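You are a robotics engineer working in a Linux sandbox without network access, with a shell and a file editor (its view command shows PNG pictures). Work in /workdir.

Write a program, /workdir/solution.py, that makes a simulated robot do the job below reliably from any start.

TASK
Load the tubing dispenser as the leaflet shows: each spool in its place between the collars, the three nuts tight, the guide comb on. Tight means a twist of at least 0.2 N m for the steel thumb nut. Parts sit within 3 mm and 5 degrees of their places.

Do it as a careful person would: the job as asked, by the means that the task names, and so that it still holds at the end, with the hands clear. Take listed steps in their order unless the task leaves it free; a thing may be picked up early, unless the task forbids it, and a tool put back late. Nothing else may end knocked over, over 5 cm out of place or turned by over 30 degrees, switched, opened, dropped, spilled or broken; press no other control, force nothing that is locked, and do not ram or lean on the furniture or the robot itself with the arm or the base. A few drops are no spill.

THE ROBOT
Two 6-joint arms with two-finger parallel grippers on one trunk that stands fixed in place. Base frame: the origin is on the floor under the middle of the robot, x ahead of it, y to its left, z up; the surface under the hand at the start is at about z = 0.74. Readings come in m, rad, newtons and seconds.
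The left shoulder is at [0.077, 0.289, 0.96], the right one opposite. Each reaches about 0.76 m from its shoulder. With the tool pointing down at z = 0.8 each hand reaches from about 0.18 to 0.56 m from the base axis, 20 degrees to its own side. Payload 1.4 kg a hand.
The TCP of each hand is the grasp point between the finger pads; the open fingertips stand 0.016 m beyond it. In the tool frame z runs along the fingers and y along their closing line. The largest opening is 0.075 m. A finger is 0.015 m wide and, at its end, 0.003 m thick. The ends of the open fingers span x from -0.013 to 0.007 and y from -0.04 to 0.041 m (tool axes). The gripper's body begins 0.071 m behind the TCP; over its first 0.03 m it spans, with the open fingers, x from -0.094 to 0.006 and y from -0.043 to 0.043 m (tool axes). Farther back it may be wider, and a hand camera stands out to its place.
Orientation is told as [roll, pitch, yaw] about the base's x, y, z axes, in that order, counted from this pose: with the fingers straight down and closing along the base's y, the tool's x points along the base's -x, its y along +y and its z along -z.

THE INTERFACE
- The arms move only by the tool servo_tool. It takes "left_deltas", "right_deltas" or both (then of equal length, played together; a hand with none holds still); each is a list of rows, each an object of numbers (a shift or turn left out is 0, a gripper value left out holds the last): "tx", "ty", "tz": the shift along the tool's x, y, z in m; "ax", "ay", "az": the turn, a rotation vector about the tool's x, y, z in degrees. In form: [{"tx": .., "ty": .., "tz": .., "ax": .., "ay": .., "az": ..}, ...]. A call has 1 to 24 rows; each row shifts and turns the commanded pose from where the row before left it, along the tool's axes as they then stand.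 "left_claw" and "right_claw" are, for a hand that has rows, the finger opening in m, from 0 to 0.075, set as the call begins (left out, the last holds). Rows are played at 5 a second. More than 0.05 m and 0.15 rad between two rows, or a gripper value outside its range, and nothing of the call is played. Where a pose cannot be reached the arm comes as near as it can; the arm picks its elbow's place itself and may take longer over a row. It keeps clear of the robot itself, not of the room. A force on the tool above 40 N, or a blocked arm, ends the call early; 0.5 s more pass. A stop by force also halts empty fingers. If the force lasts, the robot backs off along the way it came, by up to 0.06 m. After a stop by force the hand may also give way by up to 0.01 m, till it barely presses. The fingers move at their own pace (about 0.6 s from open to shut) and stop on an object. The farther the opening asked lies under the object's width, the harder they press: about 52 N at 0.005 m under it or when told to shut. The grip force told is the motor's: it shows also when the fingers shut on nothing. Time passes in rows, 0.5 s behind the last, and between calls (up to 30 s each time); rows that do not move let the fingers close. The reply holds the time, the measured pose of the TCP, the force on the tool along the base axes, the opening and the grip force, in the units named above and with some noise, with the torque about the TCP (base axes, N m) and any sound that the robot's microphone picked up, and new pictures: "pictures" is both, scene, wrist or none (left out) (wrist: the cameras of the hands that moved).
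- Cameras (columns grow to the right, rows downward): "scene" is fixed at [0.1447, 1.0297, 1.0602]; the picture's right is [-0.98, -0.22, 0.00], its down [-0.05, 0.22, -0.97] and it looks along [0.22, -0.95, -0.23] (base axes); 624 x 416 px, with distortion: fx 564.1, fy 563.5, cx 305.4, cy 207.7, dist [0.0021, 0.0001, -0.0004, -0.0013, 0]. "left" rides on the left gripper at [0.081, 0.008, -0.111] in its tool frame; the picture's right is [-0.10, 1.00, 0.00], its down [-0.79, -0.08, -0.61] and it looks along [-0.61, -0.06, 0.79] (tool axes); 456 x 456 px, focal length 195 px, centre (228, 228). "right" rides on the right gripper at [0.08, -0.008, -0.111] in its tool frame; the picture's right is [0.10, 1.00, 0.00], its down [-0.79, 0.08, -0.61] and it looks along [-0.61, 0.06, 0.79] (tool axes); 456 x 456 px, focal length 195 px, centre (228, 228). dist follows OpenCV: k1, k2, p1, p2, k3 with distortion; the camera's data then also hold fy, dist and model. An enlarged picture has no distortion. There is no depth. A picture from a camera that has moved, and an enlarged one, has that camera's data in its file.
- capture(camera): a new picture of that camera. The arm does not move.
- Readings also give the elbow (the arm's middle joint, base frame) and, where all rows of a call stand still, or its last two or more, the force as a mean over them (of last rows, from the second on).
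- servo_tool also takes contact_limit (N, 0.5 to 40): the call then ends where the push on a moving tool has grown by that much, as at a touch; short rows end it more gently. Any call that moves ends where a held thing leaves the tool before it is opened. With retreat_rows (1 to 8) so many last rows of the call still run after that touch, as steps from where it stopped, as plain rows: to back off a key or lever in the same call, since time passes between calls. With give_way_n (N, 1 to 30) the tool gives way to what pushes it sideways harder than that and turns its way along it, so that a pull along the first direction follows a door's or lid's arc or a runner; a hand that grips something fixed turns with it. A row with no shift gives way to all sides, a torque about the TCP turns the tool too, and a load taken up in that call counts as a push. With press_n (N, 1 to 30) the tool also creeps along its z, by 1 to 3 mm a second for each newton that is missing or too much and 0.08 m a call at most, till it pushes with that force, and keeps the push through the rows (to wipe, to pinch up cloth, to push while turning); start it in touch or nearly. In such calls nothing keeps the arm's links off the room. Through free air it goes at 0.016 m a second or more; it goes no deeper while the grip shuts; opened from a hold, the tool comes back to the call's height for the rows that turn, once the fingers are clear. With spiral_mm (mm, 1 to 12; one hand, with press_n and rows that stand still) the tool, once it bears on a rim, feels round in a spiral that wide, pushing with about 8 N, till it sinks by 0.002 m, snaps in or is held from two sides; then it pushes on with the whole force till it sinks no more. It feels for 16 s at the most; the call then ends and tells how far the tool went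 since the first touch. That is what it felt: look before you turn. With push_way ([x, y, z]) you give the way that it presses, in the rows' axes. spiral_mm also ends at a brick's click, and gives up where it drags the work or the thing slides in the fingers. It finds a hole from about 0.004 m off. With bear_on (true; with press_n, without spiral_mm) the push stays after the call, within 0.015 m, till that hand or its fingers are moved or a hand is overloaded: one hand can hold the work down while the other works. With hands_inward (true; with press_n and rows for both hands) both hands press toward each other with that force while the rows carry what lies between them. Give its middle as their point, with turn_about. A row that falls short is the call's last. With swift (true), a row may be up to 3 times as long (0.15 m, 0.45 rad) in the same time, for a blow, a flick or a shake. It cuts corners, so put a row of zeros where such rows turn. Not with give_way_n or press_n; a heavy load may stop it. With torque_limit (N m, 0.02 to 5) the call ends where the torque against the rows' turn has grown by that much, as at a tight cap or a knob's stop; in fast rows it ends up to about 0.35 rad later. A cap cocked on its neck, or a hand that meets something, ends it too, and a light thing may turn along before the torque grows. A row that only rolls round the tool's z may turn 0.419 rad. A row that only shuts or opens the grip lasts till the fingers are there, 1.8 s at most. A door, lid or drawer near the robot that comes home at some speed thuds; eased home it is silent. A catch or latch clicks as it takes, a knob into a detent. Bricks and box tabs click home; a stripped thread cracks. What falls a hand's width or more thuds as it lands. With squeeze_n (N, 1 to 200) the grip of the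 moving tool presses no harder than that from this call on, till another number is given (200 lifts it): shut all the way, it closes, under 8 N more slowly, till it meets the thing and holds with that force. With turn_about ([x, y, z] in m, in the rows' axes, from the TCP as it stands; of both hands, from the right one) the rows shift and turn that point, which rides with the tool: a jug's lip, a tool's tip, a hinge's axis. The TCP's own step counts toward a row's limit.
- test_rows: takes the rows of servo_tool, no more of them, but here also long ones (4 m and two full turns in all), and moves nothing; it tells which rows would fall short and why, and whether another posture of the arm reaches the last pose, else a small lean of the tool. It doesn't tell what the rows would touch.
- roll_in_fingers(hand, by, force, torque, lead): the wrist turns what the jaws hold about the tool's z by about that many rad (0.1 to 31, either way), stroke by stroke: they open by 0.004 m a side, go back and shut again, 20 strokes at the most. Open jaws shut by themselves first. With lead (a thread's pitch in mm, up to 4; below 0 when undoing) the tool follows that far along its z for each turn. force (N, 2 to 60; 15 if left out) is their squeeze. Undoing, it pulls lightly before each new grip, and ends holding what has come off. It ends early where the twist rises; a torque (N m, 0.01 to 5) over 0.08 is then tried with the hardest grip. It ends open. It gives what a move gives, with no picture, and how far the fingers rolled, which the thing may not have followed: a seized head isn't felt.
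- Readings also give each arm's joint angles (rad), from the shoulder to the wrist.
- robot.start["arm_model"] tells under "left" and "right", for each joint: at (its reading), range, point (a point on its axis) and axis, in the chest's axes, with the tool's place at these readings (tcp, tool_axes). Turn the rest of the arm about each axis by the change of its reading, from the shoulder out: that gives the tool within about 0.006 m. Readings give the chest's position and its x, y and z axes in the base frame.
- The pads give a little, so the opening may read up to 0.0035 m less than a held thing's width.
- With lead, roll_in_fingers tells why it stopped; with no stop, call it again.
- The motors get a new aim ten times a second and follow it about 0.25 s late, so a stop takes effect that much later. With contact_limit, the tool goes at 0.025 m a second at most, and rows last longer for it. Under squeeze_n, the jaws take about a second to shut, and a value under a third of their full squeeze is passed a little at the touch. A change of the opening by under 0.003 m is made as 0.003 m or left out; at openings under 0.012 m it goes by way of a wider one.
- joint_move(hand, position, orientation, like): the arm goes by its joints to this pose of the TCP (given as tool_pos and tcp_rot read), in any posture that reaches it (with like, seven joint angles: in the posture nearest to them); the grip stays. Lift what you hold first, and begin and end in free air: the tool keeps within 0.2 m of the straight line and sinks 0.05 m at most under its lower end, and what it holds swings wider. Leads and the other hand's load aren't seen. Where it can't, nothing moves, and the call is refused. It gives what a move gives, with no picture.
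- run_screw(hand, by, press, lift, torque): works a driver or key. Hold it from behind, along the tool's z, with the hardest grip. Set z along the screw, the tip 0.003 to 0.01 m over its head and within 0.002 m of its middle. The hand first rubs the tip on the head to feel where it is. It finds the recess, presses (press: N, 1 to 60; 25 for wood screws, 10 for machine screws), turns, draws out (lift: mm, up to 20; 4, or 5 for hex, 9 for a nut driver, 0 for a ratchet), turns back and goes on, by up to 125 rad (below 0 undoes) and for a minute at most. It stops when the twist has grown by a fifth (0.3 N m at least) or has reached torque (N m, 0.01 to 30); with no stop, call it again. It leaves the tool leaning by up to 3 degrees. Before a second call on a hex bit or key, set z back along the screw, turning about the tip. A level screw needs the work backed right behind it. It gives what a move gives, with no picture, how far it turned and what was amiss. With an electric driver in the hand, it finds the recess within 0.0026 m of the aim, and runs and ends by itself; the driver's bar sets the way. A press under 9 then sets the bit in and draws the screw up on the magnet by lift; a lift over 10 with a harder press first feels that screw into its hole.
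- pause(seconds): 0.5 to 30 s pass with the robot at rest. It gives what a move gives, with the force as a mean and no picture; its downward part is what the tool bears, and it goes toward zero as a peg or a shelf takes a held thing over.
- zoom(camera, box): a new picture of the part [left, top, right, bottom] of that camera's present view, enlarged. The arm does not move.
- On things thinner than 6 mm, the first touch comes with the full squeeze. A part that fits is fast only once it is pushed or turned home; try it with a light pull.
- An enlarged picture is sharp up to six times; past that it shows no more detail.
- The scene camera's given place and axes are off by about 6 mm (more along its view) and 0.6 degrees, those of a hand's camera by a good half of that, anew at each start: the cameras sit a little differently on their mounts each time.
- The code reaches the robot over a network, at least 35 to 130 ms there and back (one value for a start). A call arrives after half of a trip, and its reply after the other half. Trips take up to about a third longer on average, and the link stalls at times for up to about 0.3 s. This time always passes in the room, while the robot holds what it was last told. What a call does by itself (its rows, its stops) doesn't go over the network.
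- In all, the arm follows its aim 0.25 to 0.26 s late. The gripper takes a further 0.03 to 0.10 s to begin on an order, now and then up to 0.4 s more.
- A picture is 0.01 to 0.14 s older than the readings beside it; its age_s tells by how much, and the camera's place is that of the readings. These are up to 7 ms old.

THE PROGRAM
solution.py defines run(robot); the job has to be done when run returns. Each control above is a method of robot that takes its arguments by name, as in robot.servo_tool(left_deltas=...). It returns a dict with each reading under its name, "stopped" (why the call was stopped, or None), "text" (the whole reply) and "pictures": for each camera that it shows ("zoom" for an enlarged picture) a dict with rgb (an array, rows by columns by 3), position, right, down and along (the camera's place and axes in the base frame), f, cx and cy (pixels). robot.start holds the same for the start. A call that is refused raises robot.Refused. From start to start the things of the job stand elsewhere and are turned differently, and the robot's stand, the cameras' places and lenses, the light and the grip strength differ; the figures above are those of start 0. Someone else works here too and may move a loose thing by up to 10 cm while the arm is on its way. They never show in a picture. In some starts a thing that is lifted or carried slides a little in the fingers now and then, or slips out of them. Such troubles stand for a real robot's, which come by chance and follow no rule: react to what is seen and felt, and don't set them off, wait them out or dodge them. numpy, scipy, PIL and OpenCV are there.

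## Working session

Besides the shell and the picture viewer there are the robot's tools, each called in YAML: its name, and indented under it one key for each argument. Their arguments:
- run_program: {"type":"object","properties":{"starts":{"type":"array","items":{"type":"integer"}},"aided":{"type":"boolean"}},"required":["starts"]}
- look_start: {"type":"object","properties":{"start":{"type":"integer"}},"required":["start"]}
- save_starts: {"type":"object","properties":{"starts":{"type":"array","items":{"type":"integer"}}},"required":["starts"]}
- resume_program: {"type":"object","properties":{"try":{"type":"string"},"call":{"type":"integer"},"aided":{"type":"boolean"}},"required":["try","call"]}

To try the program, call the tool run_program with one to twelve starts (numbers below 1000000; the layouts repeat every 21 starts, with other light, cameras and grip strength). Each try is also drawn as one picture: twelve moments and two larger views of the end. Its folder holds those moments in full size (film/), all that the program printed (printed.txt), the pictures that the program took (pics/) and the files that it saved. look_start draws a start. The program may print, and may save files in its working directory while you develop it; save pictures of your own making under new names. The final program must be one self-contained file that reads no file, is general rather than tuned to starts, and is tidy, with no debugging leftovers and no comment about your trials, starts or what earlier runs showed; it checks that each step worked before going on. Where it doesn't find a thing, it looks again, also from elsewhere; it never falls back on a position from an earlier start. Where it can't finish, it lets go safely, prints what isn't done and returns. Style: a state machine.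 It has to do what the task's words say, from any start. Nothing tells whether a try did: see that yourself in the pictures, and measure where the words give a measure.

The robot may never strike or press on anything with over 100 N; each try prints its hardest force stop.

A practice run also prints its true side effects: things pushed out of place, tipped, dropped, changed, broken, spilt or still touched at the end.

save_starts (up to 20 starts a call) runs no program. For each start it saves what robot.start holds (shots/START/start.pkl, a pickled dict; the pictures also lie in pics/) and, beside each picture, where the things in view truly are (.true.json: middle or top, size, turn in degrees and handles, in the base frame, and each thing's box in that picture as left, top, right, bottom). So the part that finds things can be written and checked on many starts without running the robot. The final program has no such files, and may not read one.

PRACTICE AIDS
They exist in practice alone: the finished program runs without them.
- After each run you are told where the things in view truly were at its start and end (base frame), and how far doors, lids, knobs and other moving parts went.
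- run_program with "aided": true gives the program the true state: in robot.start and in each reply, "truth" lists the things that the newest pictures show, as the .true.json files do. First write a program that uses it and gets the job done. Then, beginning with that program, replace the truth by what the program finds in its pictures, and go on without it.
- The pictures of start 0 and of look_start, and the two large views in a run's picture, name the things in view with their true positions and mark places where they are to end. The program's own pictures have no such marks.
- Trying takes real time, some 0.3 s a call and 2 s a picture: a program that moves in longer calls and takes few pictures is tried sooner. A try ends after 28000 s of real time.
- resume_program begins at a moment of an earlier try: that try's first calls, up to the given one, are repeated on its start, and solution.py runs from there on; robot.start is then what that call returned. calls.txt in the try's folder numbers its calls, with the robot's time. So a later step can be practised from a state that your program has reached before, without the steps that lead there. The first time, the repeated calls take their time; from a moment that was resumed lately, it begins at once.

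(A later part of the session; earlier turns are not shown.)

```bash
cd /workdir; cat src/d_vision2.py src/e_motion.py
```

```text
# ---------------------------------------------------------------- finding things anywhere on the table

AREA = np.array([(0.1, -0.62), (0.86, 0.72)])
TRAY_FLOOR, TRAY_RIM, TABLE_CELL = TABLE + 4 * MM, TABLE + 10 * MM, 5 * MM
SPOOL_HUES = {"red": -3, "orange": 17, "yellow": 50, "green": 133, "blue": 229}


def ramp(value, zero, one):
    return np.clip((value - zero) / (one - zero), 0, 1)


def hue_saturation_value(rgb):
    return np.moveaxis(cv2.cvtColor(np.atleast_3d(rgb).astype(np.float32), cv2.COLOR_RGB2HSV), 2, 0)


def likeness(rgb, kind):
    """How well each pixel has the colour of the upper face of this kind of thing, from 0 to 1."""
    hue, saturation, value = hue_saturation_value(rgb)

    def near(wanted, within):
        return ramp(np.abs(wrap(hue - wanted, 360)), within + 8, within)

    if kind == "base":
        return near(218, 25) * ramp(saturation, 0.15, 0.28)
    if kind == "comb":
        return near(0, 10) * ramp(saturation, 0.4, 0.55)
    if kind == "brass collar":
        return near(52, 14) * ramp(saturation, 0.25, 0.45)
    if kind == "table":
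        return near(30, 12) * ramp(saturation, 0.08, 0.14) * ramp(saturation, 0.55, 0.48) * ramp(value, 50, 70)
    if kind == "spacer":
        return ramp(value, 115, 85) * ramp(saturation, 0.55, 0.35)
    return ramp(saturation, 0.22, 0.12) * (ramp(value, 60, 100) if kind in ("nut", "bar") else ramp(value, 150, 190))


def cells(size):
    xs, ys = (np.arange(low, high, size) for low, high in AREA.T)
    return np.stack(np.meshgrid(xs, ys, indexing="ij"), -1)


def from_above(view, z, size):
    """The picture as seen from above on the level z: colours, which cells it shows, and their places."""
    places = cells(size)
    camera = view.arm.camera()
    local = (np.dstack([places, np.full(places.shape[:2], z)]) - camera[:3, 3]) @ camera[:3, :3]
    pixels = view.centre + view.f * local[..., :2] / local[..., 2:].clip(0.01)
    coarse = np.dstack(np.meshgrid(*(np.arange(2, side, 4.0) for side in view.rgb.shape[1::-1])))
    rays = np.dstack([(coarse - view.centre) / view.f, np.ones(coarse.shape[:2])]).reshape(-1, 3)
    clear = view.shows(transform(camera, 0.2 * rays), coarse.reshape(-1, 2), []).reshape(coarse.shape[:2])
    clear = cv2.erode(clear.astype(np.float32), np.ones((3, 3)), borderType=cv2.BORDER_CONSTANT, borderValue=0)
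    shown = (sample(clear, pixels / 4 - 0.5) > 0.5) & (local[..., 2] > 0.03) & (local[..., 2] < view.f * 3.2 * MM)
    return sample(view.rgb, pixels), shown, places


def peaks(merit, least, apart):
    tops = np.argwhere((merit > least) & (merit >= cv2.dilate(merit, np.ones((apart, apart)))))
    return sorted(map(tuple, tops), key=lambda cell: -merit[cell])[:10]


def round_candidates(view, kind):
    """Merits and poses of places that show the upper face of a round thing of this kind."""
    shape, size = SHAPES[kind], 1.25 * MM
    rgb, shown, places = from_above(view, TRAY_FLOOR + shape.height, size)
    half = int(shape.reach / size) + 6
    across, down = np.meshgrid(*[np.arange(-half, half + 1.0) * size] * 2)
    radii, twice = np.hypot(across, down), 2 * np.arctan2(down, across)
    bore = 4.2 * MM if kind == "nut" else 7.6 * MM

    def mean_over(image, weights):
        return cv2.filter2D(image.astype(np.float32), -1, weights.astype(np.float32)) / np.abs(weights).sum()

    field = edge_field(*gradients(rgb)) * shown[..., None]
    rim = np.exp(-0.5 * ((radii - shape.reach) / size) ** 2)
    roundness = (mean_over(field[..., 0], rim * np.cos(twice)) + mean_over(field[..., 1], rim * np.sin(twice)))
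    colour = likeness(rgb, kind) * shown
    face = mean_over(colour, (radii > bore + 1.5 * MM) & (radii < min(shape.reach - 1.5 * MM, 21 * MM)))
    around = mean_over(colour, (radii > shape.reach + 2 * MM) & (radii < shape.reach + 5 * MM))
    merit = roundness * np.clip(face - 0.5 * around, 0, 1)
    return [(merit[cell], standing(*places[cell], TRAY_FLOOR)) for cell in peaks(merit, 0.12, half)]


def long_candidates(view, kind):
    """Merits and poses of places that show a long thing of this kind."""
    box, size = SHAPES[kind].solids[0].limits, 2.5 * MM
    rgb, shown, _ = from_above(view, TABLE + box[2, 1], size)
    alike = likeness(rgb, kind)
    votes = ((alike - (likeness(rgb, "table") if kind == "base" else 1 - alike)) * shown).astype(np.float32)
    inner = tuple(int(span / size) | 1 for span in np.ptp(box[1::-1], axis=1))
    outer = tuple(span + 8 for span in inner)
    side, found, distinct = int(np.hypot(*votes.shape)), [], []
    for yaw in np.arange(-90, 90, 2.0):
        warp = cv2.getRotationMatrix2D((votes.shape[1] / 2, votes.shape[0] / 2), -yaw, 1)
        warp[:, 2] += (side - np.array(votes.shape[::-1])) / 2
        upright = cv2.warpAffine(votes, warp, (side, side))
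        inside, whole = (cv2.boxFilter(upright, -1, extent, normalize=False) for extent in (inner, outer))
        merit = 0.65 * inside / np.prod(inner) - 0.35 * (whole - inside) / (np.prod(outer) - np.prod(inner))
        for cell in peaks(merit, 0.4, 15):
            column, row = cv2.invertAffineTransform(warp) @ (*cell[::-1], 1)
            middle = standing(*(AREA[0] + size * np.array([row, column])), TABLE, yaw * DEG)
            found.append((merit[cell], middle @ frame((-box[0].mean(), 0, 0))))
    for merit, pose in sorted(found, key=lambda each: -each[0]):
        if all(gap(pose, other)[0] > 0.05 for _, other in distinct):
            distinct.append((merit, pose))
    return distinct[:3]


def bare_table(view):
    """For each cell of the table, whether the view shows it empty."""
    rgb, shown, _ = from_above(view, TABLE, TABLE_CELL)
    return (likeness(rgb, "table") > 0.5) & shown


def floor_under(view, pose, shape):
    """The level of what a round thing stands on: the table or a tray."""
    around = transform(pose, circle(shape.reach + 5 * MM, 0)[:, :3])
    bare = likeness(sample(view.rgb, view.project(around)[0]), "table")
    return TABLE if bare.mean() > 0.35 else TRAY_FLOOR


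def along_sight(view, pose, level):
    """The pose on this level that looks the same in the view."""
    sight = pose[:3, 3] - view.arm.camera()[:3, 3]
    return shifted(pose, sight * (level - pose[2, 3]) / sight[2])


def spool_colour(view, pose, others):
    """The colour of the ring printed on a spool at this pose, or None if none shows."""
    shades = []
    for radius in (25.2 * MM, 20 * MM):
        points = transform(pose, circle(radius, SPOOL.height)[:, :3])
        pixels = view.project(points)[0]
        pixels = pixels[view.shows(points + 2 * MM * UP, pixels, others)]
        if len(pixels) < 15:
            return None
        shades.append(np.median(sample(view.rgb, pixels), axis=0) + 1)
    hue, saturation, value = hue_saturation_value((shades[0] / shades[1])[None]).ravel()
    if saturation < (0.08 if value > 0.5 else 0.25):
        return "black" if value < 0.85 else None
    return min(SPOOL_HUES, key=lambda name: abs(wrap(hue - SPOOL_HUES[name], 360)))


def bar_holes_show(view, pose):
    """Whether two of the three holes of a bar at this pose stand out from its face."""
    holes_and_face = [sample(view.rgb, view.project(transform(pose, [(0, (y + beside) * MM, BAR.height) for y in RODS]))[0])
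                      for beside in (0, 11, -11)]
    hole, *face = np.array(holes_and_face, float).mean(axis=(2, 3))
    return np.count_nonzero(hole < 0.85 * np.min(face, axis=0)) >= 2


# ---------------------------------------------------------------- moving an arm

class Trouble(Exception):
    """A step went wrong; the state machine decides how to go on."""


class NoWay(Trouble):
    """The arm has not moved, for want of a clear way."""


ROW_SHIFT, ROW_TURN, CALL_ROWS = 0.048, 0.145, 24
HIGHEST_HAND = TABLE + 0.29
BIAS = np.array([0, -2, -2, -1, 0, 0.5]) / 1000
FRICTION = np.array([4.4, 4.2, 9, 10.3, 8, 6.4]) / 1000
LOAD_FRICTION = np.array([0, 1.26, 0, 0, 0, 0]) / 1000
STIFFNESS = np.array([80, 80, 80, 40, 10, 10])
GRIP_POINT = np.array([1, 0, 12]) * MM


def paces(first, last, shift, turn=0.1):
    """For each row, the part of the way from first to last that is done; it begins and ends slowly."""
    distance, angle = gap(first, last)
    count = int(np.ceil(max(distance / shift, angle / turn))) + 2
    pace = np.minimum(np.minimum(np.arange(count) + 1.0, np.arange(count, 0, -1) - 0.5) / 2.5, 1) ** 1.5
    return np.cumsum(pace) / pace.sum()


class Arm(ArmModel):
    """Moves a hand to true poses. The aim, the joint angles commanded, leads by the lag of friction and load."""

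    def __init__(self, robot, belief, name):
        super().__init__(belief, name)
        self.robot = robot
        self.read(robot.start)
        self.aim, self.command = self.q, forward(self.q, self.side)[0]
        picture = robot.start["pictures"][name]
        self.lens = picture["f"], np.array([picture["cx"], picture["cy"]]), len(picture["rgb"])
        self.fingers.settle(self.world(), [0.5 * MM] * 3 + [0.2 * DEG] * 3, self)

    def load(self):
        return next((thing for thing in self.belief.members
                     if getattr(thing, "holder", None) is self and thing is not self.fingers), None)

    def play(self, aims, opening=None, **options):
        """Takes the aim through these joint angles, in one row each unless that is too far."""
        path = [self.aim]
        for goal in np.clip(aims, LOWEST + (0, 0, 0.3, 0, 0, 0), HIGHEST):
            distance, angle = gap(forward(path[-1], self.side)[0], forward(goal, self.side)[0])
            path += list(np.linspace(path[-1], goal, int(1.05 * max(distance / ROW_SHIFT, angle / ROW_TURN)) + 2)[1:])
        if opening is not None:
            options[self.name + "_claw"] = float(np.clip(opening, 0, 0.075))
        for first in range(1, len(path), CALL_ROWS):
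            self.send(path[first:first + CALL_ROWS], options)

    def send(self, aims, options):
        """One call. The rows are rounded as the robot rounds them, so that the commanded pose stays known."""
        rows, command = [], self.command
        for aim in aims:
            step = inverse(command) @ forward(aim, self.side)[0]
            shift, turn = step[:3, 3].round(4), (rotvec(step) / DEG).round(2)
            command = command @ frame(shift, rot(turn * DEG))
            rows.append(dict(zip(("tx", "ty", "tz", "ax", "ay", "az"), [*shift.tolist(), *turn.tolist()])))
        self.read(self.robot.servo_tool(**{self.name + "_deltas": rows}, **options))
        self.aim, self.command = aims[-1], command
        if self.reply["stopped"]:
            self.aim, self.command = self.q, forward(self.q, self.side)[0]
            raise Trouble(f"the {self.name} arm was {self.reply['stopped']}")

    def grip(self, opening, **options):
        self.play([self.aim], opening, **options)

    def lags(self, q):
        """How far the aim must lead the joints to hold them here, and how much more to move them."""
        pose, points, axes = forward(q, self.side)
        weight = self.load().shape.weight if self.load() else 0.0
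        return (BIAS + weight * np.cross(axes, pose[:3, 3] - points)[:, 2] / STIFFNESS,
                FRICTION + LOAD_FRICTION * np.abs(gravity_torques(q, self.side)))

    def twist(self):
        """The torque with which the hand turns what it holds clockwise, as seen from above."""
        return self.reply[self.name + "_moment"][2]

    def follow(self, poses, wait=0, **options):
        """Takes the hand through the poses, after so many rows of waiting."""
        q, way, travel = self.q.copy(), self.way.copy(), np.zeros(6)
        bias, friction = self.lags(q)
        pull = np.clip((self.aim - q - bias) / friction, -1.3, 1.3)
        aims = [self.aim] * wait
        for pose in poses:
            step = self.solve(pose, way)[0] - q
            step *= np.abs(step) > 0.0005
            travel = np.where(step * travel < 0, 0, travel) + step
            way, q, pull = np.clip(way + step / 0.003, -1, 1), q + step, np.where(step, np.sign(step), pull)
            bias, friction = self.lags(q)
            aims.append(q + bias + pull * friction)
        self.play(aims, **options)
        REC.notes.append((REC.n(), self.name, q.copy(), self.q.copy(), self.aim.copy(), pull.copy(), travel.copy(), True, bias, friction, self.opening, REC.load(self), REC.state))
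        moved = np.abs(travel) > 0.008
        self.way[moved] = pull[moved]

    def move(self, goal, shift=0.03, **options):
        start = self.hand()
        self.follow([between(start, goal, part) for part in paces(start, goal, shift)], **options)

    def sink(self, depth, **options):
        """Lowers the aim as it is, so that each joint goes on against the same friction."""
        aimed = forward(self.aim, self.side)[0]
        self.play([backward(lifted(aimed, -depth * part), self.side)[0]
                   for part in paces(aimed, lifted(aimed, depth), 0.007)], **options)

    def land(self, goal, points, within):
        """Comes down on goal, and does so again while these points of the hand miss their places sideways."""
        allowance = np.zeros(3)
        for tolerance in (*within * 1.15 ** np.arange(7), np.inf):
            self.move(shifted(goal, allowance), shift=0.01)
            misses = transform(goal, points) - transform(self.hand(), points)
            REC.note("   land", misses[:, :2].ravel() / MM, "high", -misses[:, 2] / MM)
            if (np.linalg.norm(misses[:, :2], axis=1).max() < tolerance
                    and np.abs(misses[:, 2]).max() < 2 * MM + tolerance / 2):
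                return
            allowance = np.clip(allowance + 0.35 * misses.mean(0), -2.5 * MM, 2.5 * MM)
            self.move(lifted(goal, 0.012), shift=0.012)

    def route(self, *stops):
        """Poses on a way through these stops on which the joints turn evenly."""
        poses = []
        for first, last in zip(stops, stops[1:]):
            start, end = (backward(pose, self.side)[0] for pose in (first, last))
            poses += [forward(start + part * (end - start), self.side)[0] for part in paces(first, last, 0.036)]
        return poses

    def above(self, hand):
        """The poses within reach among some that lie above this one and nearer to the shoulder."""
        inward = -arm_plane(self.bearing(hand[:3, 3]))[0]
        poses = [shifted(hand, back * inward + up * UP) for back in (0, 0.04, 0.09, 0.16) for up in (0.02, 0.06, 0.11, 0.18)]
        return [pose for pose in poses if pose[2, 3] < HIGHEST_HAND and self.solve(pose)[1] > 5 * MM]

    def look(self, points=None, margin=10):
        """A picture; given points, it is enlarged to a square round them."""
        if points is None:
            return View(self, self.robot.capture(camera=self.name)["pictures"][self.name])
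        focal, centre, size = self.lens
        local = transform(inverse(self.camera()), points)
        pixels = (centre + focal * local[:, :2] / local[:, 2:].clip(0.02)).clip(0, size)
        side = int(np.clip(np.ptp(pixels, axis=0).max() + 2 * margin, size / 6, size))
        left, top = (int(value) for value in np.clip((pixels.min(0) + pixels.max(0) - side) / 2, 0, size - side))
        return View(self, self.robot.zoom(camera=self.name, box=[left, top, left + side, top + side])["pictures"]["zoom"])

    def gaze(self, target, distance, yaw, tilt):
        """The hand's pose that puts the target this far off in the part of the picture clear of the fingers."""
        axes = hand_axes(yaw, tilt)
        sight = np.array([-0.13, 0, 0.99])
        return frame(target - axes @ (distance * sight + CAMERA_MOUNTS[self.name][:3, 3]), axes)

    def bearing(self, place):
        return np.arctan2(place[1] - self.side * SHOULDER[1], place[0] - SHOULDER[0])
```

```bash
cd /workdir; cat src/f_bench.py src/g_plan.py
```

```text
# ---------------------------------------------------------------- the bench: seeing things and keeping clear of them

ROD_SPOOLS = ("black", "red", "blue"), ("yellow", "green", "orange")
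LAYERS = [("brass collar", 12, [None] * 3), ("spool", 24, ROD_SPOOLS[0]), ("spacer", 60, [None] * 3),
          ("spool", 78, ROD_SPOOLS[1]), ("white collar", 114, [None] * 3)]
STEPS = ([(kind, colour, np.array([0, y, z]) * MM) for kind, z, colours in LAYERS for colour, y in zip(colours, RODS)]
         + [("bar", None, np.array([0, 0, ROD_SHOULDER]) * MM)]
         + [("nut", None, np.array([0, y, ROD_SHOULDER + 12]) * MM) for y in RODS]
         + [("comb", None, np.array([PIN_X, 0, PLATE_TOP]) * MM)])
LOOKOUTS = [(0.36, 0.12, -20, 10), (0.47, 0.06, -30, 22), (0.56, 0.32, 0, 24), (0.27, 0.32, 0, 5),
            (0.26, 0.08, -40, 0), (0.4, 0.33, 3, 12), (0.6, 0.12, -20, 32), (0.64, 0.32, 0, 34)]
PARKING = 3
GOOD_SCORE, LINK_RADIUS = 0.42, 0.04


class Bench:
    """Both arms and all things."""

    def __init__(self, robot):
        self.belief = Belief()
        self.arms = [Arm(robot, self.belief, name) for name in ("right", "left")]
        self.base = Thing(self.belief, "base", BASE)
        self.parts = [Thing(self.belief, kind, SHAPES[kind], colour) for kind, colour, _ in STEPS]
        self.platform = Thing(self.belief, "platform", PLATFORM)
        self.bare = np.zeros(cells(TABLE_CELL).shape[:2], bool)
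        for arm in self.arms:
            View(arm, robot.start["pictures"][arm.name]).fit([arm.fingers], [], [arm.fingers])

    def known(self):
        return [thing for thing in (self.base, *self.parts) if thing.known and (thing.holder is not self.base or self.base.known)]

    def missing(self):
        return [thing for thing in (self.base, *self.parts) if not thing.known]

    def obstacles(self):
        return [self.platform, *self.known()]

    def observe(self, view, *sought):
        """Corrects the belief by a view; gives the score and the number of samples of each thing in it."""
        things = [thing for thing in self.known() if view.frames(thing.skin())]
        return dict.fromkeys(sought, (0.0, 0)) | view.fit(things, self.obstacles(), sought)

    def confirm(self, arm, thing, around=0.0, also=(), least=GOOD_SCORE):
        """Whether an enlarged picture of a thing, and of further points, shows it about where it should be."""
        points = np.vstack([thing.skin(), *also])
        view = arm.look(np.vstack([points + around * offset for offset in (*np.eye(3)[:2], *-np.eye(3)[:2])]))
        score, count = self.observe(view, thing)[thing]
        if thing.colour and spool_colour(view, thing.world(), self.obstacles()) not in (None, thing.colour):
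            return False
        return score > least and count > 15

    def discover(self, view):
        """Drops the loose parts that a view doesn't bear out, and takes up the missing things that it shows."""
        for thing, (score, count) in self.observe(view, *self.known()[:1]).items():
            if thing in self.parts and thing.holder is None and count > 60 and score < 0.2:
                thing.known = False
        found = [(merit + (kind == "base"), kind, pose) for kind in {thing.kind for thing in self.missing()}
                 for merit, pose in (round_candidates if SHAPES[kind].round else long_candidates)(view, kind)]
        for merit, kind, pose in sorted(found, key=lambda each: -each[0]):
            shape = SHAPES[kind]
            if shape.round:
                on_plate = along_sight(view, pose, TABLE + PLATE_TOP * MM)
                pose = (on_plate if self.base.known and self.base.distance(on_plate[None, :3, 3]) < 2 * MM
                        else along_sight(view, pose, floor_under(view, pose, shape)))
            core = transform(lifted(pose, 0.2 * shape.height), 0.6 * shape.skin)
            if merit < 0.45 or any(thing.distance(core) < 0 for thing in self.known()):
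                continue
            colour = spool_colour(view, pose, self.obstacles()) if kind == "spool" else None
            missing = [thing for thing in self.missing() if thing.kind == kind]
            thing = next((thing for thing in missing if thing.colour == colour or (not colour and len(missing) == 1)), None)
            if thing is not None:
                thing.settle(pose, RESTING * (3, 3, 1, 1, 1, 1))
                score, count = view.fit([thing], self.obstacles(), [thing])[thing]
                thing.known = (score > GOOD_SCORE and count > (25 if shape.round else 100)
                               and (kind != "bar" or bar_holes_show(view, thing.world())))

    def go_to(self, arm, hand):
        """Whether there was a way for the hand to this pose."""
        try:
            self.park(self.other(arm))
            self.travel(arm, hand)
        except NoWay:
            return False
        return True

    def map_table(self, part):
        """Finds out afresh where the table is bare, but for this part."""
        places = cells(TABLE_CELL)
        local = transform(inverse(part.world()), np.dstack([places, np.full(places.shape[:2], TABLE + 5 * MM)]))
        seen = np.min([solid.distance(local.reshape(-1, 3)) for solid in part.shape.solids], axis=0) < 0.016
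        for arm, number in itertools.product(self.arms, (4, 0, 7, 5)):
            if self.go_to(arm, self.lookout(arm, number)):
                view = arm.look()
                self.discover(view)
                seen |= bare_table(view).ravel()
        self.bare = cv2.erode(seen.reshape(places.shape[:2]).astype(np.uint8), np.ones((5, 5))) > 0

    def is_bare(self, points):
        index = np.round((points[:, :2] - AREA[0]) / TABLE_CELL).astype(int)
        return (index >= 0).all() and (index < self.bare.shape).all() and self.bare[tuple(index.T)].all()

    def lookout(self, arm, number):
        x, y, yaw, tilt = LOOKOUTS[number]
        return arm.gaze(np.array([x, arm.side * y, TABLE]), 0.35, arm.side * yaw * DEG, tilt * DEG)

    def outlooks(self, arm, place):
        """Poses of a hand from which it sees this place from different sides."""
        poses = []
        for turn in (0, -0.5, 0.5):
            options = [arm.gaze(place, distance, arm.bearing(place) + turn, tilt * DEG)
                       for distance in (0.22, 0.28, 0.34) for tilt in (12, 24, 36, 48)]
            poses += [hand for hand in options if arm.solve(hand)[1] > 0.01 and abs(hand[1, 3]) < max(SHOULDER[1], abs(place[1]))
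                      and self.clearance(arm, hand, arm.opening) > 0.025][:1]
        return poses

    def other(self, arm):
        return self.arms[arm is self.arms[0]]

    def park(self, arm):
        if gap(arm.hand(), self.lookout(arm, PARKING))[0] > 0.03:
            self.travel(arm, self.lookout(arm, PARKING))

    def room(self, points, ignored=(), most=0.03):
        """How far these points stay from everything."""
        for thing in self.obstacles():
            if thing not in ignored and thing.holder not in self.arms:
                near = points[np.linalg.norm(points[:, :2] - thing.place()[:2], axis=1) < thing.shape.reach + most]
                most = min(most, thing.distance(near)) if len(near) else most
        return most

    def clearance(self, arm, hand, opening, load=None, ignored=()):
        """How far the arm stays from everything, with the points load that it carries."""
        body = transform(hand, BODY_SKIN)
        points = np.vstack([body, transform(hand, finger_skin(opening))] + ([] if load is None else [load]))
        joints = forward(backward(hand, arm.side)[0], arm.side)[1]
        links = np.vstack([np.linspace(joints[2], joints[3], 9), np.linspace(joints[3], joints[4], 4)])
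        parked = inverse(self.lookout(self.other(arm), PARKING))
        return min(body[:, 2].min() - TRAY_RIM, self.room(points, ignored),
                   PARKED_HAND.distance(transform(parked, points)).min(),
                   self.room(links, [*ignored, self.platform], 0.03 + LINK_RADIUS) - LINK_RADIUS)

    def travel(self, arm, goal):
        """Takes the hand and its load to goal by the shortest way that is clear, over two stops at the most."""
        start, part = arm.hand(), arm.load()
        load = part and transform(inverse(start), part.skin())

        def room(hand):
            return self.clearance(arm, hand, arm.opening, part and transform(hand, load))

        @functools.cache
        def is_clear(first, last, margin):
            poses = arm.route(stops[first], stops[last])
            poses += [between(before, after, 0.5) for before, after in zip([stops[first], *poses], poses)]
            return all(room(hand) > min(margin, *(free - 2 * MM + 0.25 * gap(hand, end)[0] for end, free in ends))
                       and hand[2, 3] > min(start[2, 3], goal[2, 3]) - 0.015 for hand in poses)

        ends = [(start, room(start)), (goal, room(goal))]
        stops = [start, goal] + [stop for hand in (start, between(start, goal, 0.5), goal) for stop in arm.above(hand)]
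        apart = [[np.dot(gap(first, last), (1, 0.1)) + 0.03 for last in stops] for first in stops]
        for margin in (0.018, 0.006):
            free = [number for number in range(2, len(stops)) if room(stops[number]) > margin]
            ways = [(0, *via, 1) for count in range(3) for via in itertools.permutations(free, count)]
            for way in sorted(ways, key=lambda way: sum(apart[first][last] for first, last in zip(way, way[1:]))):
                if all(is_clear(first, last, margin) for first, last in sorted(zip(way, way[1:]), key=min)):
                    REC.note("   way", way, margin)
                    return arm.follow(arm.route(*(stops[number] for number in way)))
        raise NoWay(f"the {arm.name} arm has no clear way")

# ---------------------------------------------------------------- choosing arm and grasp

HOVER, LEAST_SPARE, LEAST_ROOM = 0.03, 4 * MM, 1.8 * MM
SWEEP_STEP, WIDEST_SWEEP = 10 * DEG, 120 * DEG
FINGER_CORNER = np.array([5.9, 0, 15.9]) * MM


class Grasp:
    """A hand's pose in the frame of a part, the part's width between the pads, and a rating."""

    def __init__(self, hand, width, merit=0.0):
        self.hand, self.width, self.merit = hand, width, merit
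        self.opening = min(width + 0.02, 0.075) if width else 0.0


def pinch(width, floor, tilt, yaw=0.0, along=0.0):
    """The grasp whose lowest corner is floor mm over the part's underside; the angles are in degrees."""
    axes, sin = hand_axes(yaw * DEG, tilt * DEG), np.sin(tilt * DEG)
    point = np.array([0, along, floor + 4 * np.cos(tilt * DEG) + max(5 * sin, -9 * sin)]) * MM
    return Grasp(frame(point - axes @ GRIP_POINT, axes), width * MM, -0.006 * abs(tilt - 25) - 0.004 * abs(along))


GRASPS = {"bar": [pinch(26, 3.5, tilt, 90, along) for tilt in range(0, 60, 8) for along in (0, -30, 30, -58, -85)],
          "comb": [pinch(32, 16, tilt) for tilt in range(-30, 60, 5)],
          "nut": [pinch(25, 5, tilt) for tilt in range(0, 62, 5)]}
GRASPS |= {kind: [pinch(SHAPES[kind].width / MM, floor, tilt) for tilt in range(10, 62, 5)]
           for kind, floor in (("brass collar", 4), ("spacer", 6), ("white collar", 4), ("spool", 8))}


def spun(pose, angle):
    return pose @ standing(0, 0, 0, angle)


def towed(pose, hole, shift):
    """The pose of the bar after the hole at this distance from its middle has been drawn by a small shift."""
    front, back = transform(pose, [(0, hole, 0), (0, -0.8 * hole, 0)])
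    return shifted(turned(pose, UP * np.cross(front - back, shift)[2] / (1.8 * hole) ** 2, front), shift)


class Station:
    """A way for an arm to hold a part at a place: how the part is turned there, how far short of the place
    the hand must stop, and how far it can turn a nut in one stroke."""

    def __init__(self, merit, arm, grasp, place, pose, short=0.0, sweep=0.0):
        self.merit, self.arm, self.grasp, self.short, self.sweep = merit, arm, grasp, short, sweep
        self.place, self.pose, self.turn = place, pose, inverse(place) @ pose


class Plan:
    """An arm takes a part from one station to another. Its aim is to seat the part, to set it aside or to tow it."""

    def __init__(self, part, source, goal, aim="seat"):
        self.part, self.source, self.goal, self.aim = part, source, goal, aim
        self.arm, self.grasp = source.arm, source.grasp
        self.merit = min(source.merit, goal.merit) + 0.2 * max(source.merit, goal.merit)


def best(options):
    return max(filter(None, options), key=lambda option: option.merit, default=None)


class Planner:
    def __init__(self, bench):
        self.bench = bench

    def entry(self, pose):
        """How far above this pose a part meets the tips of the rods or pins; 0 away from them."""
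        x, y, z = transform(inverse(self.bench.base.world()), pose[:3, 3]) / MM
        if abs(x) < 10 and min(abs(y - rod) for rod in RODS) < 10:
            return (ROD_TOP - z) * MM
        return (PIN_TOP - z) * MM if abs(x - PIN_X) < 5 and abs(y) < 5 else 0.0

    def rise(self, pose):
        """How far a part must be lifted from this pose to be free."""
        return max(self.entry(pose) + 0.014, 0.02) if self.entry(pose) else HOVER

    def shortfall(self, arm, part, pose, grasp):
        """How far above this pose the hand must stop to stay clear; None if the part can't be let go there."""
        hand, lowest = pose @ grasp.hand, None
        for height in np.linspace(self.rise(pose), 0, int(self.rise(pose) / 0.01) + 2):
            if self.bench.clearance(arm, lifted(hand, height), grasp.opening, ignored=[part]) < LEAST_ROOM:
                break
            lowest = height
        return lowest if lowest is not None and lowest <= max(self.entry(pose) - 0.04, 0) else None

    def ease(self, arm, pose, grasp):
        """A rating of the arm's posture over and at this pose of a part, or None if that is out of reach."""
        hand = pose @ grasp.hand
        (q, low), (_, high) = arm.solve(hand), arm.solve(lifted(hand, self.rise(pose)))
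        if min(low, high) > LEAST_SPARE:
            return min(low, high, 0.03) / 0.03 - 0.2 * abs(q[5]) - 0.2 * abs(q[4] - np.pi / 2) + grasp.merit
        return None

    def station(self, arm, part, pose, grasp):
        """The best way to hold a part that stands like this with this grasp, or None."""
        if part.kind == "nut" and self.entry(pose):
            return self.sweep(arm, part, pose, grasp)
        facing = arm.bearing(pose[:3, 3]) - yaw_of(pose)
        alike = [spun(pose, turn) for turn in (facing + np.arange(-50, 51, 10) * DEG if part.shape.round else (0, np.pi))]
        if part.kind == "bar" and self.entry(pose):
            alike = [each @ frame(axes=rot((0, roll * DEG, 0))) for each in alike for roll in range(-12, 13, 3)]
        rated = [(merit - 8 * lean_of(each), each) for each in alike
                 for merit in [self.ease(arm, each, grasp)] if merit is not None]
        for merit, each in sorted(rated, key=lambda pair: -pair[0]):
            short = self.shortfall(arm, part, each, grasp)
            if short is not None:
                short = self.entry(pose) - 0.01 if lean_of(each) > 7 * DEG else short
                return Station(merit - 4 * short, arm, grasp, pose, each, short)
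        return None

    def sweep(self, arm, part, place, grasp):
        """The station from which the hand can turn a nut farthest clockwise in one stroke, or None."""
        pose = spun(place, arm.bearing(place[:3, 3]) - yaw_of(place))

        def works(angle):
            return (self.ease(arm, spun(pose, angle), grasp) is not None
                    and self.bench.clearance(arm, spun(pose, angle) @ grasp.hand, grasp.opening, ignored=[part]) > LEAST_ROOM)

        ends = [0.0, 0.0]
        for end, step in enumerate((SWEEP_STEP, -SWEEP_STEP)):
            while abs(ends[end]) < WIDEST_SWEEP / 2 - DEG and works(ends[end] + step):
                ends[end] += step
        sweep = ends[0] - ends[1]
        if sweep < 25 * DEG or not works(0):
            return None
        merit = sweep / WIDEST_SWEEP + 0.3 * self.ease(arm, pose, grasp)
        return Station(merit, arm, grasp, place, spun(pose, ends[0]), sweep=sweep)

    def stations(self, part, pose, like=None):
        """All ways to hold a part at this pose, or those with the arm and grasp of one of the stations like."""
        holds = ([(arm, grasp) for arm in self.bench.arms for grasp in GRASPS[part.kind]] if like is None
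                 else [(station.arm, station.grasp) for station in like])
        return [station for arm, grasp in holds for station in [self.station(arm, part, pose, grasp)] if station]

    def direct(self, part, goals):
        """The best plan that takes a part to one of the stations goals in one grasp, or None."""
        return best(Plan(part, source, goal) for goal in goals for source in self.stations(part, part.world(), [goal]))

    def spots(self, part):
        """Poses on the bare table at which a part can be set down, those near the robot's middle first."""
        outline = np.vstack([part.shape.skin, circle(part.shape.width / 2 + 0.016, 0)[:, :3]])
        places = [(x, y) for x in np.arange(0.24, 0.6, 0.02) for y in np.arange(-0.3, 0.41, 0.02)]
        poses = [standing(x, y, TABLE, yaw) for x, y in sorted(places, key=lambda at: np.hypot(at[0] - 0.34, at[1] / 2))
                 for yaw in ([0] if part.shape.round else np.arange(-90, 90, 10) * DEG)]
        return [pose for pose in poses if self.bench.is_bare(transform(pose, outline))
                and self.bench.room(transform(pose, outline), [part]) > 0.008]

    def relay(self, part, goals):
        """A plan that sets a part down where another grasp can take it on to one of the stations goals, or None."""
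        sources = self.stations(part, part.world())
        plans, spots = [], self.spots(part) if sources else []
        for spot in spots[::len(spots) // 150 + 1]:
            onward = best(Plan(part, source, goal) for goal in goals for source in self.stations(part, spot, [goal]))
            plan = onward and best(Plan(part, source, goal, "aside")
                                   for source in sources for goal in self.stations(part, spot, [source]))
            if plan:
                plan.merit = min(plan.merit, onward.merit) + 0.2 * max(plan.merit, onward.merit)
                plans.append(plan)
            if len(plans) > 12:
                break
        return best(plans)

    def hook(self, bar, hole, shift):
        """The best station for a shut hand to set its corner in this hole of the bar and draw it by shift, or None."""
        pose, hooks = bar.world(), []
        for arm, turn, tilt in itertools.product(self.bench.arms, range(-45, 46, 15), range(25, 50, 6)):
            axes = hand_axes(arm.bearing(transform(pose, (0, hole, 0))) + turn * DEG - yaw_of(pose), tilt * DEG)
            grasp = Grasp(frame((0, hole, BAR.height + 2 * MM) - axes @ FINGER_CORNER, axes), 0.0)
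            merit = self.ease(arm, pose, grasp)
            if merit is not None:
                hooks.append(Station(merit, arm, grasp, pose, pose))
        for hook in sorted(hooks, key=lambda hook: -hook.merit):
            hands = [shifted(pose @ hook.grasp.hand, part * shift + height * UP)
                     for part in np.linspace(0, 1, 5) for height in (-4 * MM, HOVER)]
            if all(hook.arm.solve(hand)[1] > LEAST_SPARE
                   and self.bench.clearance(hook.arm, hand, 0.0, ignored=[bar]) > 4 * MM for hand in hands):
                return hook
        return None

    def tow(self, bar):
        """A plan that draws the bar along the table to where a hand can take it, or None."""
        tows = []
        for hole, heading in itertools.product((RODS[0] * MM, RODS[-1] * MM), np.arange(105, 256, 15) * DEG):
            pose, step = bar.world(), 0.015 * arm_plane(heading)[0]
            for steps in range(1, 10):
                pose = towed(pose, hole, step)
                skin = transform(pose, BAR.skin)
                if not self.bench.is_bare(skin) or self.bench.room(skin, [bar]) < 8 * MM:
                    break
                onward = best(self.stations(bar, pose))
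                tows.append(((onward.merit if onward else -2 - 5 * pose[0, 3]) - 0.03 * steps, hole, steps * step, pose))
        for merit, hole, shift, pose in sorted(tows, key=lambda each: -each[0]):
            hook = self.hook(bar, hole, shift) if length(shift) > 0.02 else None
            if hook:
                return Plan(bar, hook, Station(merit, hook.arm, hook.grasp, pose, pose), "tow")
        return None
```

```bash
cd /workdir; cat src/h_job.py
```

```text
# ---------------------------------------------------------------- the state machine

IN_HAND = np.array([0.7 * MM, 0.3 * MM, 0.7 * MM, 0.5 * DEG, 1.5 * DEG, 0.7 * DEG])
SLID = np.array([1 * MM, 0.1 * MM, 1 * MM, 0.2 * DEG, 2 * DEG, 0.2 * DEG])
SEATED = np.array([0.4 * MM, 0.4 * MM, 0.7 * MM, 0.3 * DEG, 0.3 * DEG, 0.3 * DEG])
NUDGED = np.array([1 * MM, 1 * MM, 0, 0, 0, 0.4 * DEG])
RINGS = {kind for kind, _, _ in LAYERS}
HOLES = {"bar": (RODS[0], RODS[-1]), "comb": PIN_YS}
PITCH, ENOUGH_TWIST, AIMED_TWIST = 1.25 * MM, 0.32, 0.4
MOST_TROUBLES = 12


class Job:
    """Each state is a method that gives the next state."""

    def __init__(self, robot):
        self.robot, self.bench = robot, Bench(robot)
        self.planner = Planner(self.bench)
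        self.placed, self.tight, self.plan = [], [], None
        self.troubles, self.tries, self.twist = 0, 0, 0.0
        self.state = self.survey

    def run(self):
        while self.state is not None:
            self.state = self.step()

    def step(self):
        try:
            return self.state()
        except (Trouble, self.robot.Refused) as trouble:
            print(f"Step {len(self.placed) + 1}: {trouble}.")
            self.troubles += 1
            return self.recover if self.troubles <= MOST_TROUBLES else self.give_up

    def seat(self, part=None):
        """The place of a part: that of the next step, unless the part is on already."""
        return self.bench.base.world() @ frame(STEPS[self.placed.index(part) if part in self.placed else len(self.placed)][2])

    def candidates(self):
        """The parts at hand for the leaflet's next step."""
        wanted = STEPS[len(self.placed)][:2]
        return [part for part in self.bench.known() if (part.kind, part.colour) == wanted and part not in self.placed]

    def slack_nuts(self):
        return [part for part in self.placed if part.kind == "nut" and part not in self.tight]

    def survey(self):
        """Both arms look over the table, and learn their errors by it."""
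        for arm, number in itertools.product(self.bench.arms, range(4)):
            if self.bench.go_to(arm, self.bench.lookout(arm, number)):
                self.bench.discover(arm.look())
        return self.search

    def search(self):
        """Looks for what is missing: round the place where the last part was, then from the lookouts."""
        bench, outlooks = self.bench, []
        if self.plan is not None and bench.missing():
            place = np.array([*self.plan.part.place()[:2], TABLE])
            outlooks = [(self.plan.arm, hand) for hand in bench.outlooks(self.plan.arm, place)]
        outlooks += [(arm, bench.lookout(arm, number)) for numbers in (range(4, len(LOOKOUTS)), range(4))
                     for arm in bench.arms for number in numbers]
        for arm, hand in outlooks:
            if bench.missing() and bench.go_to(arm, hand):
                bench.discover(arm.look())
        if not bench.base.known:
            raise Trouble("the base is not to be found")
        return self.carry if self.plan and self.plan.arm.load() else self.choose

    def recover(self):
        """Frees the hand after a trouble, and decides how to go on."""
        if self.plan is None:
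            return self.search
        arm, part = self.plan.arm, self.plan.part
        offset = part.place() - self.seat(part)[:3, 3]
        at_seat = arm.load() and self.bench.base.known and length(offset[:2]) < 0.012
        if arm.load() and self.holds():
            if at_seat and offset[2] < self.planner.entry(self.seat()) - self.gate_depth():
                return self.release
            arm.move(lifted(arm.hand(), 0.015))
            return self.put_back if self.troubles > 1 else self.search
        if at_seat:
            return self.release
        if part not in self.placed:
            part.settle(part.world())
            for each in [part] + self.candidates() * (self.troubles > 1):
                each.known = False
        arm.grip(self.plan.grasp.opening, squeeze_n=200)
        if self.bench.clearance(arm, arm.hand(), arm.opening) < 0.012 or arm.hand()[2, 3] < TABLE + 0.04:
            arm.move(lifted(arm.hand(), 0.03))
        return self.search

    def holds(self):
        """Whether the fingers stand at the part's width."""
        return -5 * MM < self.plan.arm.opening - self.plan.grasp.width < 2 * MM

    def choose(self):
        if len(self.placed) == len(STEPS):
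            return self.finish
        if len(self.placed) == len(STEPS) - 1 and self.slack_nuts():
            return self.reach_nut
        if not self.candidates():
            raise Trouble(f"no {STEPS[len(self.placed)][0]} is to be found")
        goals = self.planner.stations(self.candidates()[0], self.seat())
        self.plan = best(self.planner.direct(part, goals) for part in self.candidates())
        if self.plan is None:
            part = self.candidates()[0]
            self.bench.map_table(part)
            self.plan = self.planner.relay(part, goals)
            if self.plan is None and part.kind == "bar" and goals:
                self.plan = self.planner.tow(part)
        if self.plan is None:
            raise Trouble(f"the {STEPS[len(self.placed)][0]} or its place is out of reach")
        return self.approach

    def approach(self):
        """Brings the fingers to the part, with a look from high and one from low above it."""
        bench, arm, part, grasp = self.bench, self.plan.arm, self.plan.part, self.plan.grasp
        part.pose = spun(part.pose, yaw_of(self.plan.source.pose) - yaw_of(part.world()))
        bench.park(bench.other(arm))
        arm.grip(grasp.opening)
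        bench.travel(arm, lifted(part.world() @ grasp.hand, min(part.shape.height + 0.012, 0.045)))
        part.doubt(RESTING * (1, 1, 0, 0, 0, 0.5 * (not part.shape.round)))
        if not bench.confirm(arm, part, around=0.06):
            raise Trouble(f"the {part.kind} is not where it was")
        arm.move(lifted(part.world() @ grasp.hand, 0.014), shift=0.012)
        if not bench.confirm(arm, part, around=0.015):
            raise Trouble(f"the {part.kind} is not under the fingers")
        arm.land(part.world() @ grasp.hand, [GRIP_POINT], 2.2 * MM if grasp.width else 1.2 * MM)
        return self.tow if self.plan.aim == "tow" else self.pick

    def tow(self):
        """Draws the bar nearer by the corner of the shut fingers, which sits in a hole of it."""
        arm, bar, plan = self.plan.arm, self.plan.part, self.plan
        corner = transform(plan.grasp.hand, FINGER_CORNER)
        shift = transform(plan.goal.pose, corner) - transform(bar.world(), corner)
        pressed = lifted(arm.hand(), -0.014)
        arm.sink(0.014)
        REC.note("   hooked", (transform(inverse(bar.world()) @ arm.hand(), FINGER_CORNER) - corner) / MM)
        arm.follow([shifted(pressed, part * shift) for part in paces(pressed, shifted(pressed, shift), 0.005)])
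        REC.note("   towed", (transform(inverse(plan.goal.pose) @ arm.hand(), FINGER_CORNER) - corner) / MM)
        bar.settle(plan.goal.pose, RESTING * (2, 2, 1, 1, 1, 3))
        arm.move(lifted(arm.hand(), HOVER), shift=0.012)
        if not self.bench.confirm(arm, bar, around=0.04):
            raise Trouble("the bar is not where it was drawn to")
        self.troubles += 1
        return self.choose if self.troubles <= MOST_TROUBLES else self.give_up

    def pick(self):
        arm, part, grasp = self.plan.arm, self.plan.part, self.plan.grasp
        arm.grip(0)
        if not self.holds():
            raise Trouble(f"the fingers did not get the {part.kind}")
        hand = arm.hand()
        aside = (hand[:3, 3] - transform(part.world(), grasp.hand[:3, 3])) @ hand[:3, 1]
        self.plan.source.pose = part.world()
        part.settle(shifted(part.world(), aside * hand[:3, 1]), IN_HAND, arm)
        arm.move(lifted(hand, HOVER), shift=0.012)
        self.find_in_hand()
        return self.carry if self.plan.aim == "seat" else self.set_aside

    def find_in_hand(self, also=()):
        """Measures how the part sits in the fingers, in which it may have slid."""
        arm, part = self.plan.arm, self.plan.part
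        before = part.pose
        for size, least in ((1, 0.62), (5, GOOD_SCORE)):
            part.doubt(size * SLID)
            if self.holds() and self.bench.confirm(arm, part, 0.01 + 0.004 * size, also, least):
                REC.note("   slid", size, np.array(gap(before, part.pose)) / (MM, DEG))
                return
        raise Trouble(f"the {part.kind} is not in the hand as it was")

    def hand_for(self, pose):
        """The hand's pose that gives the part in it this pose."""
        return pose @ inverse(self.plan.part.world()) @ self.plan.arm.hand()

    def goal(self, height=0.0):
        """The pose that the part is to have at this height over its seat."""
        return lifted(self.seat(self.plan.part) @ self.plan.goal.turn, height)

    def holes(self, pose):
        return transform(pose, [(0, y * MM, 0) for y in HOLES.get(self.plan.part.kind, [0])])

    def height(self):
        """How far the highest hole of the part is over its seat."""
        return self.holes(self.plan.part.world())[:, 2].max() - self.goal()[2, 3]

    def set_aside(self):
        arm, spot = self.plan.arm, self.plan.goal.pose
        self.bench.travel(arm, self.hand_for(lifted(spot, HOVER)))
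        self.bench.observe(arm.look())
        self.find_in_hand()
        return self.set_down(self.hand_for(spot), spot)

    def put_back(self):
        """Takes the part back to where it came from, for a new grasp."""
        source, arm = self.plan.source, self.plan.arm
        hand = source.pose @ source.grasp.hand
        hand = lifted(hand, max(source.pose[2, 3] - transform(hand @ inverse(arm.hand()), self.plan.part.skin())[:, 2].min(), 0))
        self.bench.park(self.bench.other(arm))
        self.bench.travel(arm, lifted(hand, HOVER))
        return self.set_down(hand, source.pose)

    def set_down(self, hand, spot):
        arm, part = self.plan.arm, self.plan.part
        arm.move(lifted(hand, -2 * MM), shift=0.008)
        arm.grip(self.plan.grasp.opening)
        part.settle(standing(*part.place()[:2], spot[2, 3], yaw_of(part.world())))
        arm.move(lifted(arm.hand(), part.shape.height + 0.015), shift=0.015)
        if not self.bench.confirm(arm, part, around=0.03):
            raise Trouble(f"the {part.kind} does not stand where it was set down")
        return self.choose

    def held(self):
        """The grasp as it has turned out."""
        return Grasp(inverse(self.plan.part.world()) @ self.plan.arm.hand(), self.plan.grasp.width)

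    def off_plan(self):
        """Whether the part has slid, or the base has moved, too far for the plan to hold."""
        return any(distance > 7 * MM or angle > 7 * DEG for distance, angle
                   in (gap(self.held().hand, self.plan.grasp.hand), gap(self.seat(), self.plan.goal.place)))

    def carry(self):
        plan = self.plan
        if plan.aim == "aside":
            return self.set_aside
        if self.off_plan():
            goal = self.planner.station(plan.arm, plan.part, self.seat(), self.held())
            REC.note("   replanned", goal and goal.merit)
            if goal is None:
                raise Trouble(f"the {plan.part.kind} can't be seated as it is held")
            plan.goal, plan.grasp = goal, goal.grasp
        self.bench.park(self.bench.other(plan.arm))
        self.bench.travel(plan.arm, self.hand_for(self.goal(self.planner.rise(self.seat()))))
        self.find_base()
        self.tries = 0
        return self.insert

    def find_base(self):
        """Measures where the base stands, which any touch may have shifted."""
        base = self.bench.base
        base.doubt(NUDGED)
        base.known = self.bench.confirm(self.plan.arm, base)
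        if not base.known:
            raise Trouble("the base is not where it was")
        return True

    def again(self, state, most, complaint):
        """Gives this state for one more try, unless there have been too many."""
        self.tries += 1
        if self.tries > most:
            raise Trouble(complaint)
        return state

    def gate_depth(self):
        """How far under the tips of the rods or pins the part begins to be a close fit."""
        return (ROD_TOP - ROD_SHOULDER) * MM * (self.plan.part.kind in RINGS)

    def insert(self):
        """Lines the part's holes up just over the gate, the level of the close fit, and lowers it through."""
        arm, part = self.plan.arm, self.plan.part
        gate = self.planner.entry(self.seat()) - self.gate_depth()
        self.find_in_hand(self.holes(self.goal(gate - 0.02)))
        if self.off_plan():
            return self.carry
        behind = -0.4 * MM * arm_plane(arm.bearing(part.place()))[0]
        arm.land(self.hand_for(shifted(self.goal(gate + 4 * MM), behind)),
                 transform(inverse(arm.hand()), self.holes(part.world())), 1.3 * MM if part.kind in RINGS else 0.8 * MM)
        if part.kind == "nut":
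            return self.start_nut
        arm.sink(self.height() - gate + 0.011)
        REC.note("   sunk", (self.height() - gate) / MM, (self.holes(self.goal()) - self.holes(part.world()))[:, :2].ravel() / MM, arm.reply[arm.name + "_force"])
        if self.height() > gate - 5 * MM:
            arm.move(self.hand_for(self.goal(gate + 0.016)), shift=0.01)
            return self.again(self.insert, 5, f"the {part.kind} does not go on")
        arm.move(self.hand_for(self.goal(self.plan.goal.short)), shift=0.012)
        REC.note("   low", self.plan.goal.short / MM, self.height() / MM, arm.reply[arm.name + "_force"])
        return self.release

    def swing(self, first, last, height, hold, **options):
        """Takes the hand round the rod from one clockwise angle to another; hold is its pose in the nut's frame."""
        angles = np.linspace(first, last, int(abs(last - first) / 0.13) + 2)[1:]
        self.plan.arm.follow([spun(self.goal(height), -angle) @ hold for angle in angles], **options)

    def start_nut(self):
        """Gives the nut its first turn on the thread, and tries it with a light pull."""
        arm, part, gate = self.plan.arm, self.plan.part, self.planner.entry(self.seat())
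        hold, sweep = inverse(part.world()) @ arm.hand(), self.plan.goal.sweep
        arm.sink(self.height() - gate + 5 * MM)
        REC.note("   sunk", (self.height() - gate) / MM, (self.holes(self.goal()) - self.holes(part.world()))[:, :2].ravel() / MM, arm.reply[arm.name + "_force"])
        self.swing(0, sweep, gate - 3 * MM, hold)
        before = self.height()
        arm.move(lifted(arm.hand(), 9 * MM), shift=0.005)
        REC.note("   pulled", (before - gate) / MM, (self.height() - before) / MM, arm.reply[arm.name + "_force"])
        if self.height() - before > 5 * MM:
            self.swing(sweep, 0, gate + 0.016, hold)
            return self.again(self.insert, 7, "the nut does not take the thread")
        arm.move(lifted(arm.hand(), before - self.height()))
        return self.release

    def release(self):
        arm, part, seat = self.plan.arm, self.plan.part, self.seat()
        rise = self.planner.rise(seat) - self.height()
        arm.grip(self.plan.grasp.opening)
        part.settle(lifted(seat, self.planner.entry(seat) * (part.kind == "nut")), SEATED, self.bench.base)
        arm.move(lifted(arm.hand(), max(rise, 0)), shift=0.02)
        return self.check

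    def check(self):
        """Looks whether the part is in its place; if it doesn't seem so, also from elsewhere."""
        bench, arm, part = self.bench, self.plan.arm, self.plan.part
        if not (bench.confirm(arm, part, around=0.03)
                or any(bench.go_to(arm, hand) and self.find_base() and bench.confirm(arm, part, around=0.03)
                       for hand in bench.outlooks(arm, part.place()))):
            raise Trouble(f"the {part.kind} is not in its place")
        self.placed.append(part)
        self.troubles = 0
        return self.choose

    def reach_nut(self):
        """Brings the hand that can turn it best over the next slack nut."""
        nut = self.slack_nuts()[0]
        station = best(self.planner.stations(nut, self.seat(nut)))
        if station is None:
            raise Trouble("no hand can turn the nut")
        self.plan, self.tries, self.twist = Plan(nut, station, station), 0, 0.0
        self.bench.park(self.bench.other(station.arm))
        station.arm.grip(station.grasp.opening)
        self.bench.travel(station.arm, spun(self.goal(HOVER), -station.sweep / 2) @ station.grasp.hand)
        return self.gauge_nut

    def gauge_nut(self):
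        """Measures how high the nut stands. It is tight if it is down and has borne enough twist."""
        arm, nut = self.plan.arm, self.plan.part
        self.find_base()
        nut.doubt(np.array([0, 0, 1.5 * MM, 0, 0, 0]))
        if not self.bench.confirm(arm, nut, around=0.03):
            raise Trouble("the nut is not on its rod")
        REC.note("   gauge", self.height() / MM)
        if self.twist > ENOUGH_TWIST and self.height() < 2 * MM:
            self.tight.append(nut)
            self.troubles = 0
            return self.choose
        return self.again(self.run_down, 8, "the nut does not get tight")

    def run_down(self):
        """Spins the nut toward the bar with a grip so light that it slips when the nut gets there."""
        arm, nut, grasp, sweep = self.plan.arm, self.plan.part, self.plan.grasp, self.plan.goal.sweep
        left = max(self.height() + 1.2 * MM, 0.5 * MM)
        strokes = int(np.ceil(min(left / PITCH, 3.6) * 2 * np.pi / sweep))
        self.swing(sweep / 2, 0, HOVER, grasp.hand)
        arm.land(self.goal(self.height()) @ grasp.hand, [GRIP_POINT], 2.2 * MM)
        for stroke in range(strokes):
            if stroke:
                self.swing(sweep, 0, self.height(), grasp.hand, wait=3, opening=grasp.width + 0.012)
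            self.swing(0, sweep, self.height(), grasp.hand, wait=6, opening=0, squeeze_n=20)
            REC.note("   stroke", arm.twist(), transform(inverse(self.goal(self.height())), (arm.hand() @ inverse(grasp.hand))[:3, 3]) / MM)
            if not self.holds():
                raise Trouble("the fingers did not get the nut")
            nut.pose = lifted(nut.pose, -np.clip(self.height(), 0, PITCH * sweep / (2 * np.pi)))
            left -= PITCH * sweep / (2 * np.pi)
        self.swing(sweep, sweep / 2 - 20 * DEG, self.height(), grasp.hand, wait=3, opening=grasp.opening, squeeze_n=200)
        return self.tighten if left <= 0 else self.leave_nut

    def tighten(self):
        """Turns the nut on in small steps with the full grip, till the wrist feels the twist."""
        arm, nut, grasp = self.plan.arm, self.plan.part, self.plan.grasp
        angles = self.plan.goal.sweep / 2 + np.arange(-12, 13, 3) * DEG
        self.swing(angles[0] - 8 * DEG, angles[0], 0, grasp.hand)
        REC.note("   at", transform(inverse(self.goal()), (arm.hand() @ inverse(grasp.hand))[:3, 3]) / MM)
        twists, self.twist = [0.0], 0.0
        arm.grip(0)
        for first, last in zip(angles, angles[1:]):
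            if self.twist < AIMED_TWIST and self.holds():
                self.swing(first, last, 0, grasp.hand)
                twists.append(arm.twist())
                self.twist = np.mean(sorted(twists)[-2:])
        REC.note("   twists", twists[1:])
        arm.grip(grasp.opening)
        return self.leave_nut

    def leave_nut(self):
        self.plan.arm.move(spun(self.goal(HOVER), -self.plan.goal.sweep / 2) @ self.plan.grasp.hand, shift=0.012)
        return self.gauge_nut

    def finish(self):
        for arm in self.bench.arms:
            self.bench.park(arm)
        print("The dispenser is loaded.")

    def give_up(self):
        """Sets down what is held, takes the hands away and tells what is not done."""
        with contextlib.suppress(Trouble, self.robot.Refused):
            if self.plan and self.plan.arm.load() and self.holds():
                self.put_back()
        for arm in self.bench.arms:
            with contextlib.suppress(Trouble, self.robot.Refused):
                arm.grip(min(arm.opening + 0.02, 0.075))
                self.bench.park(arm)
        left = [" ".join(filter(None, (colour, kind))) for kind, colour, _ in STEPS[len(self.placed):]]
        print(f"Not done. Not in place: {', '.join(left) or 'nothing'}. Nuts not tight: {len(RODS) - len(self.tight)}.")


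def run(robot):
    Job(robot).run()
```

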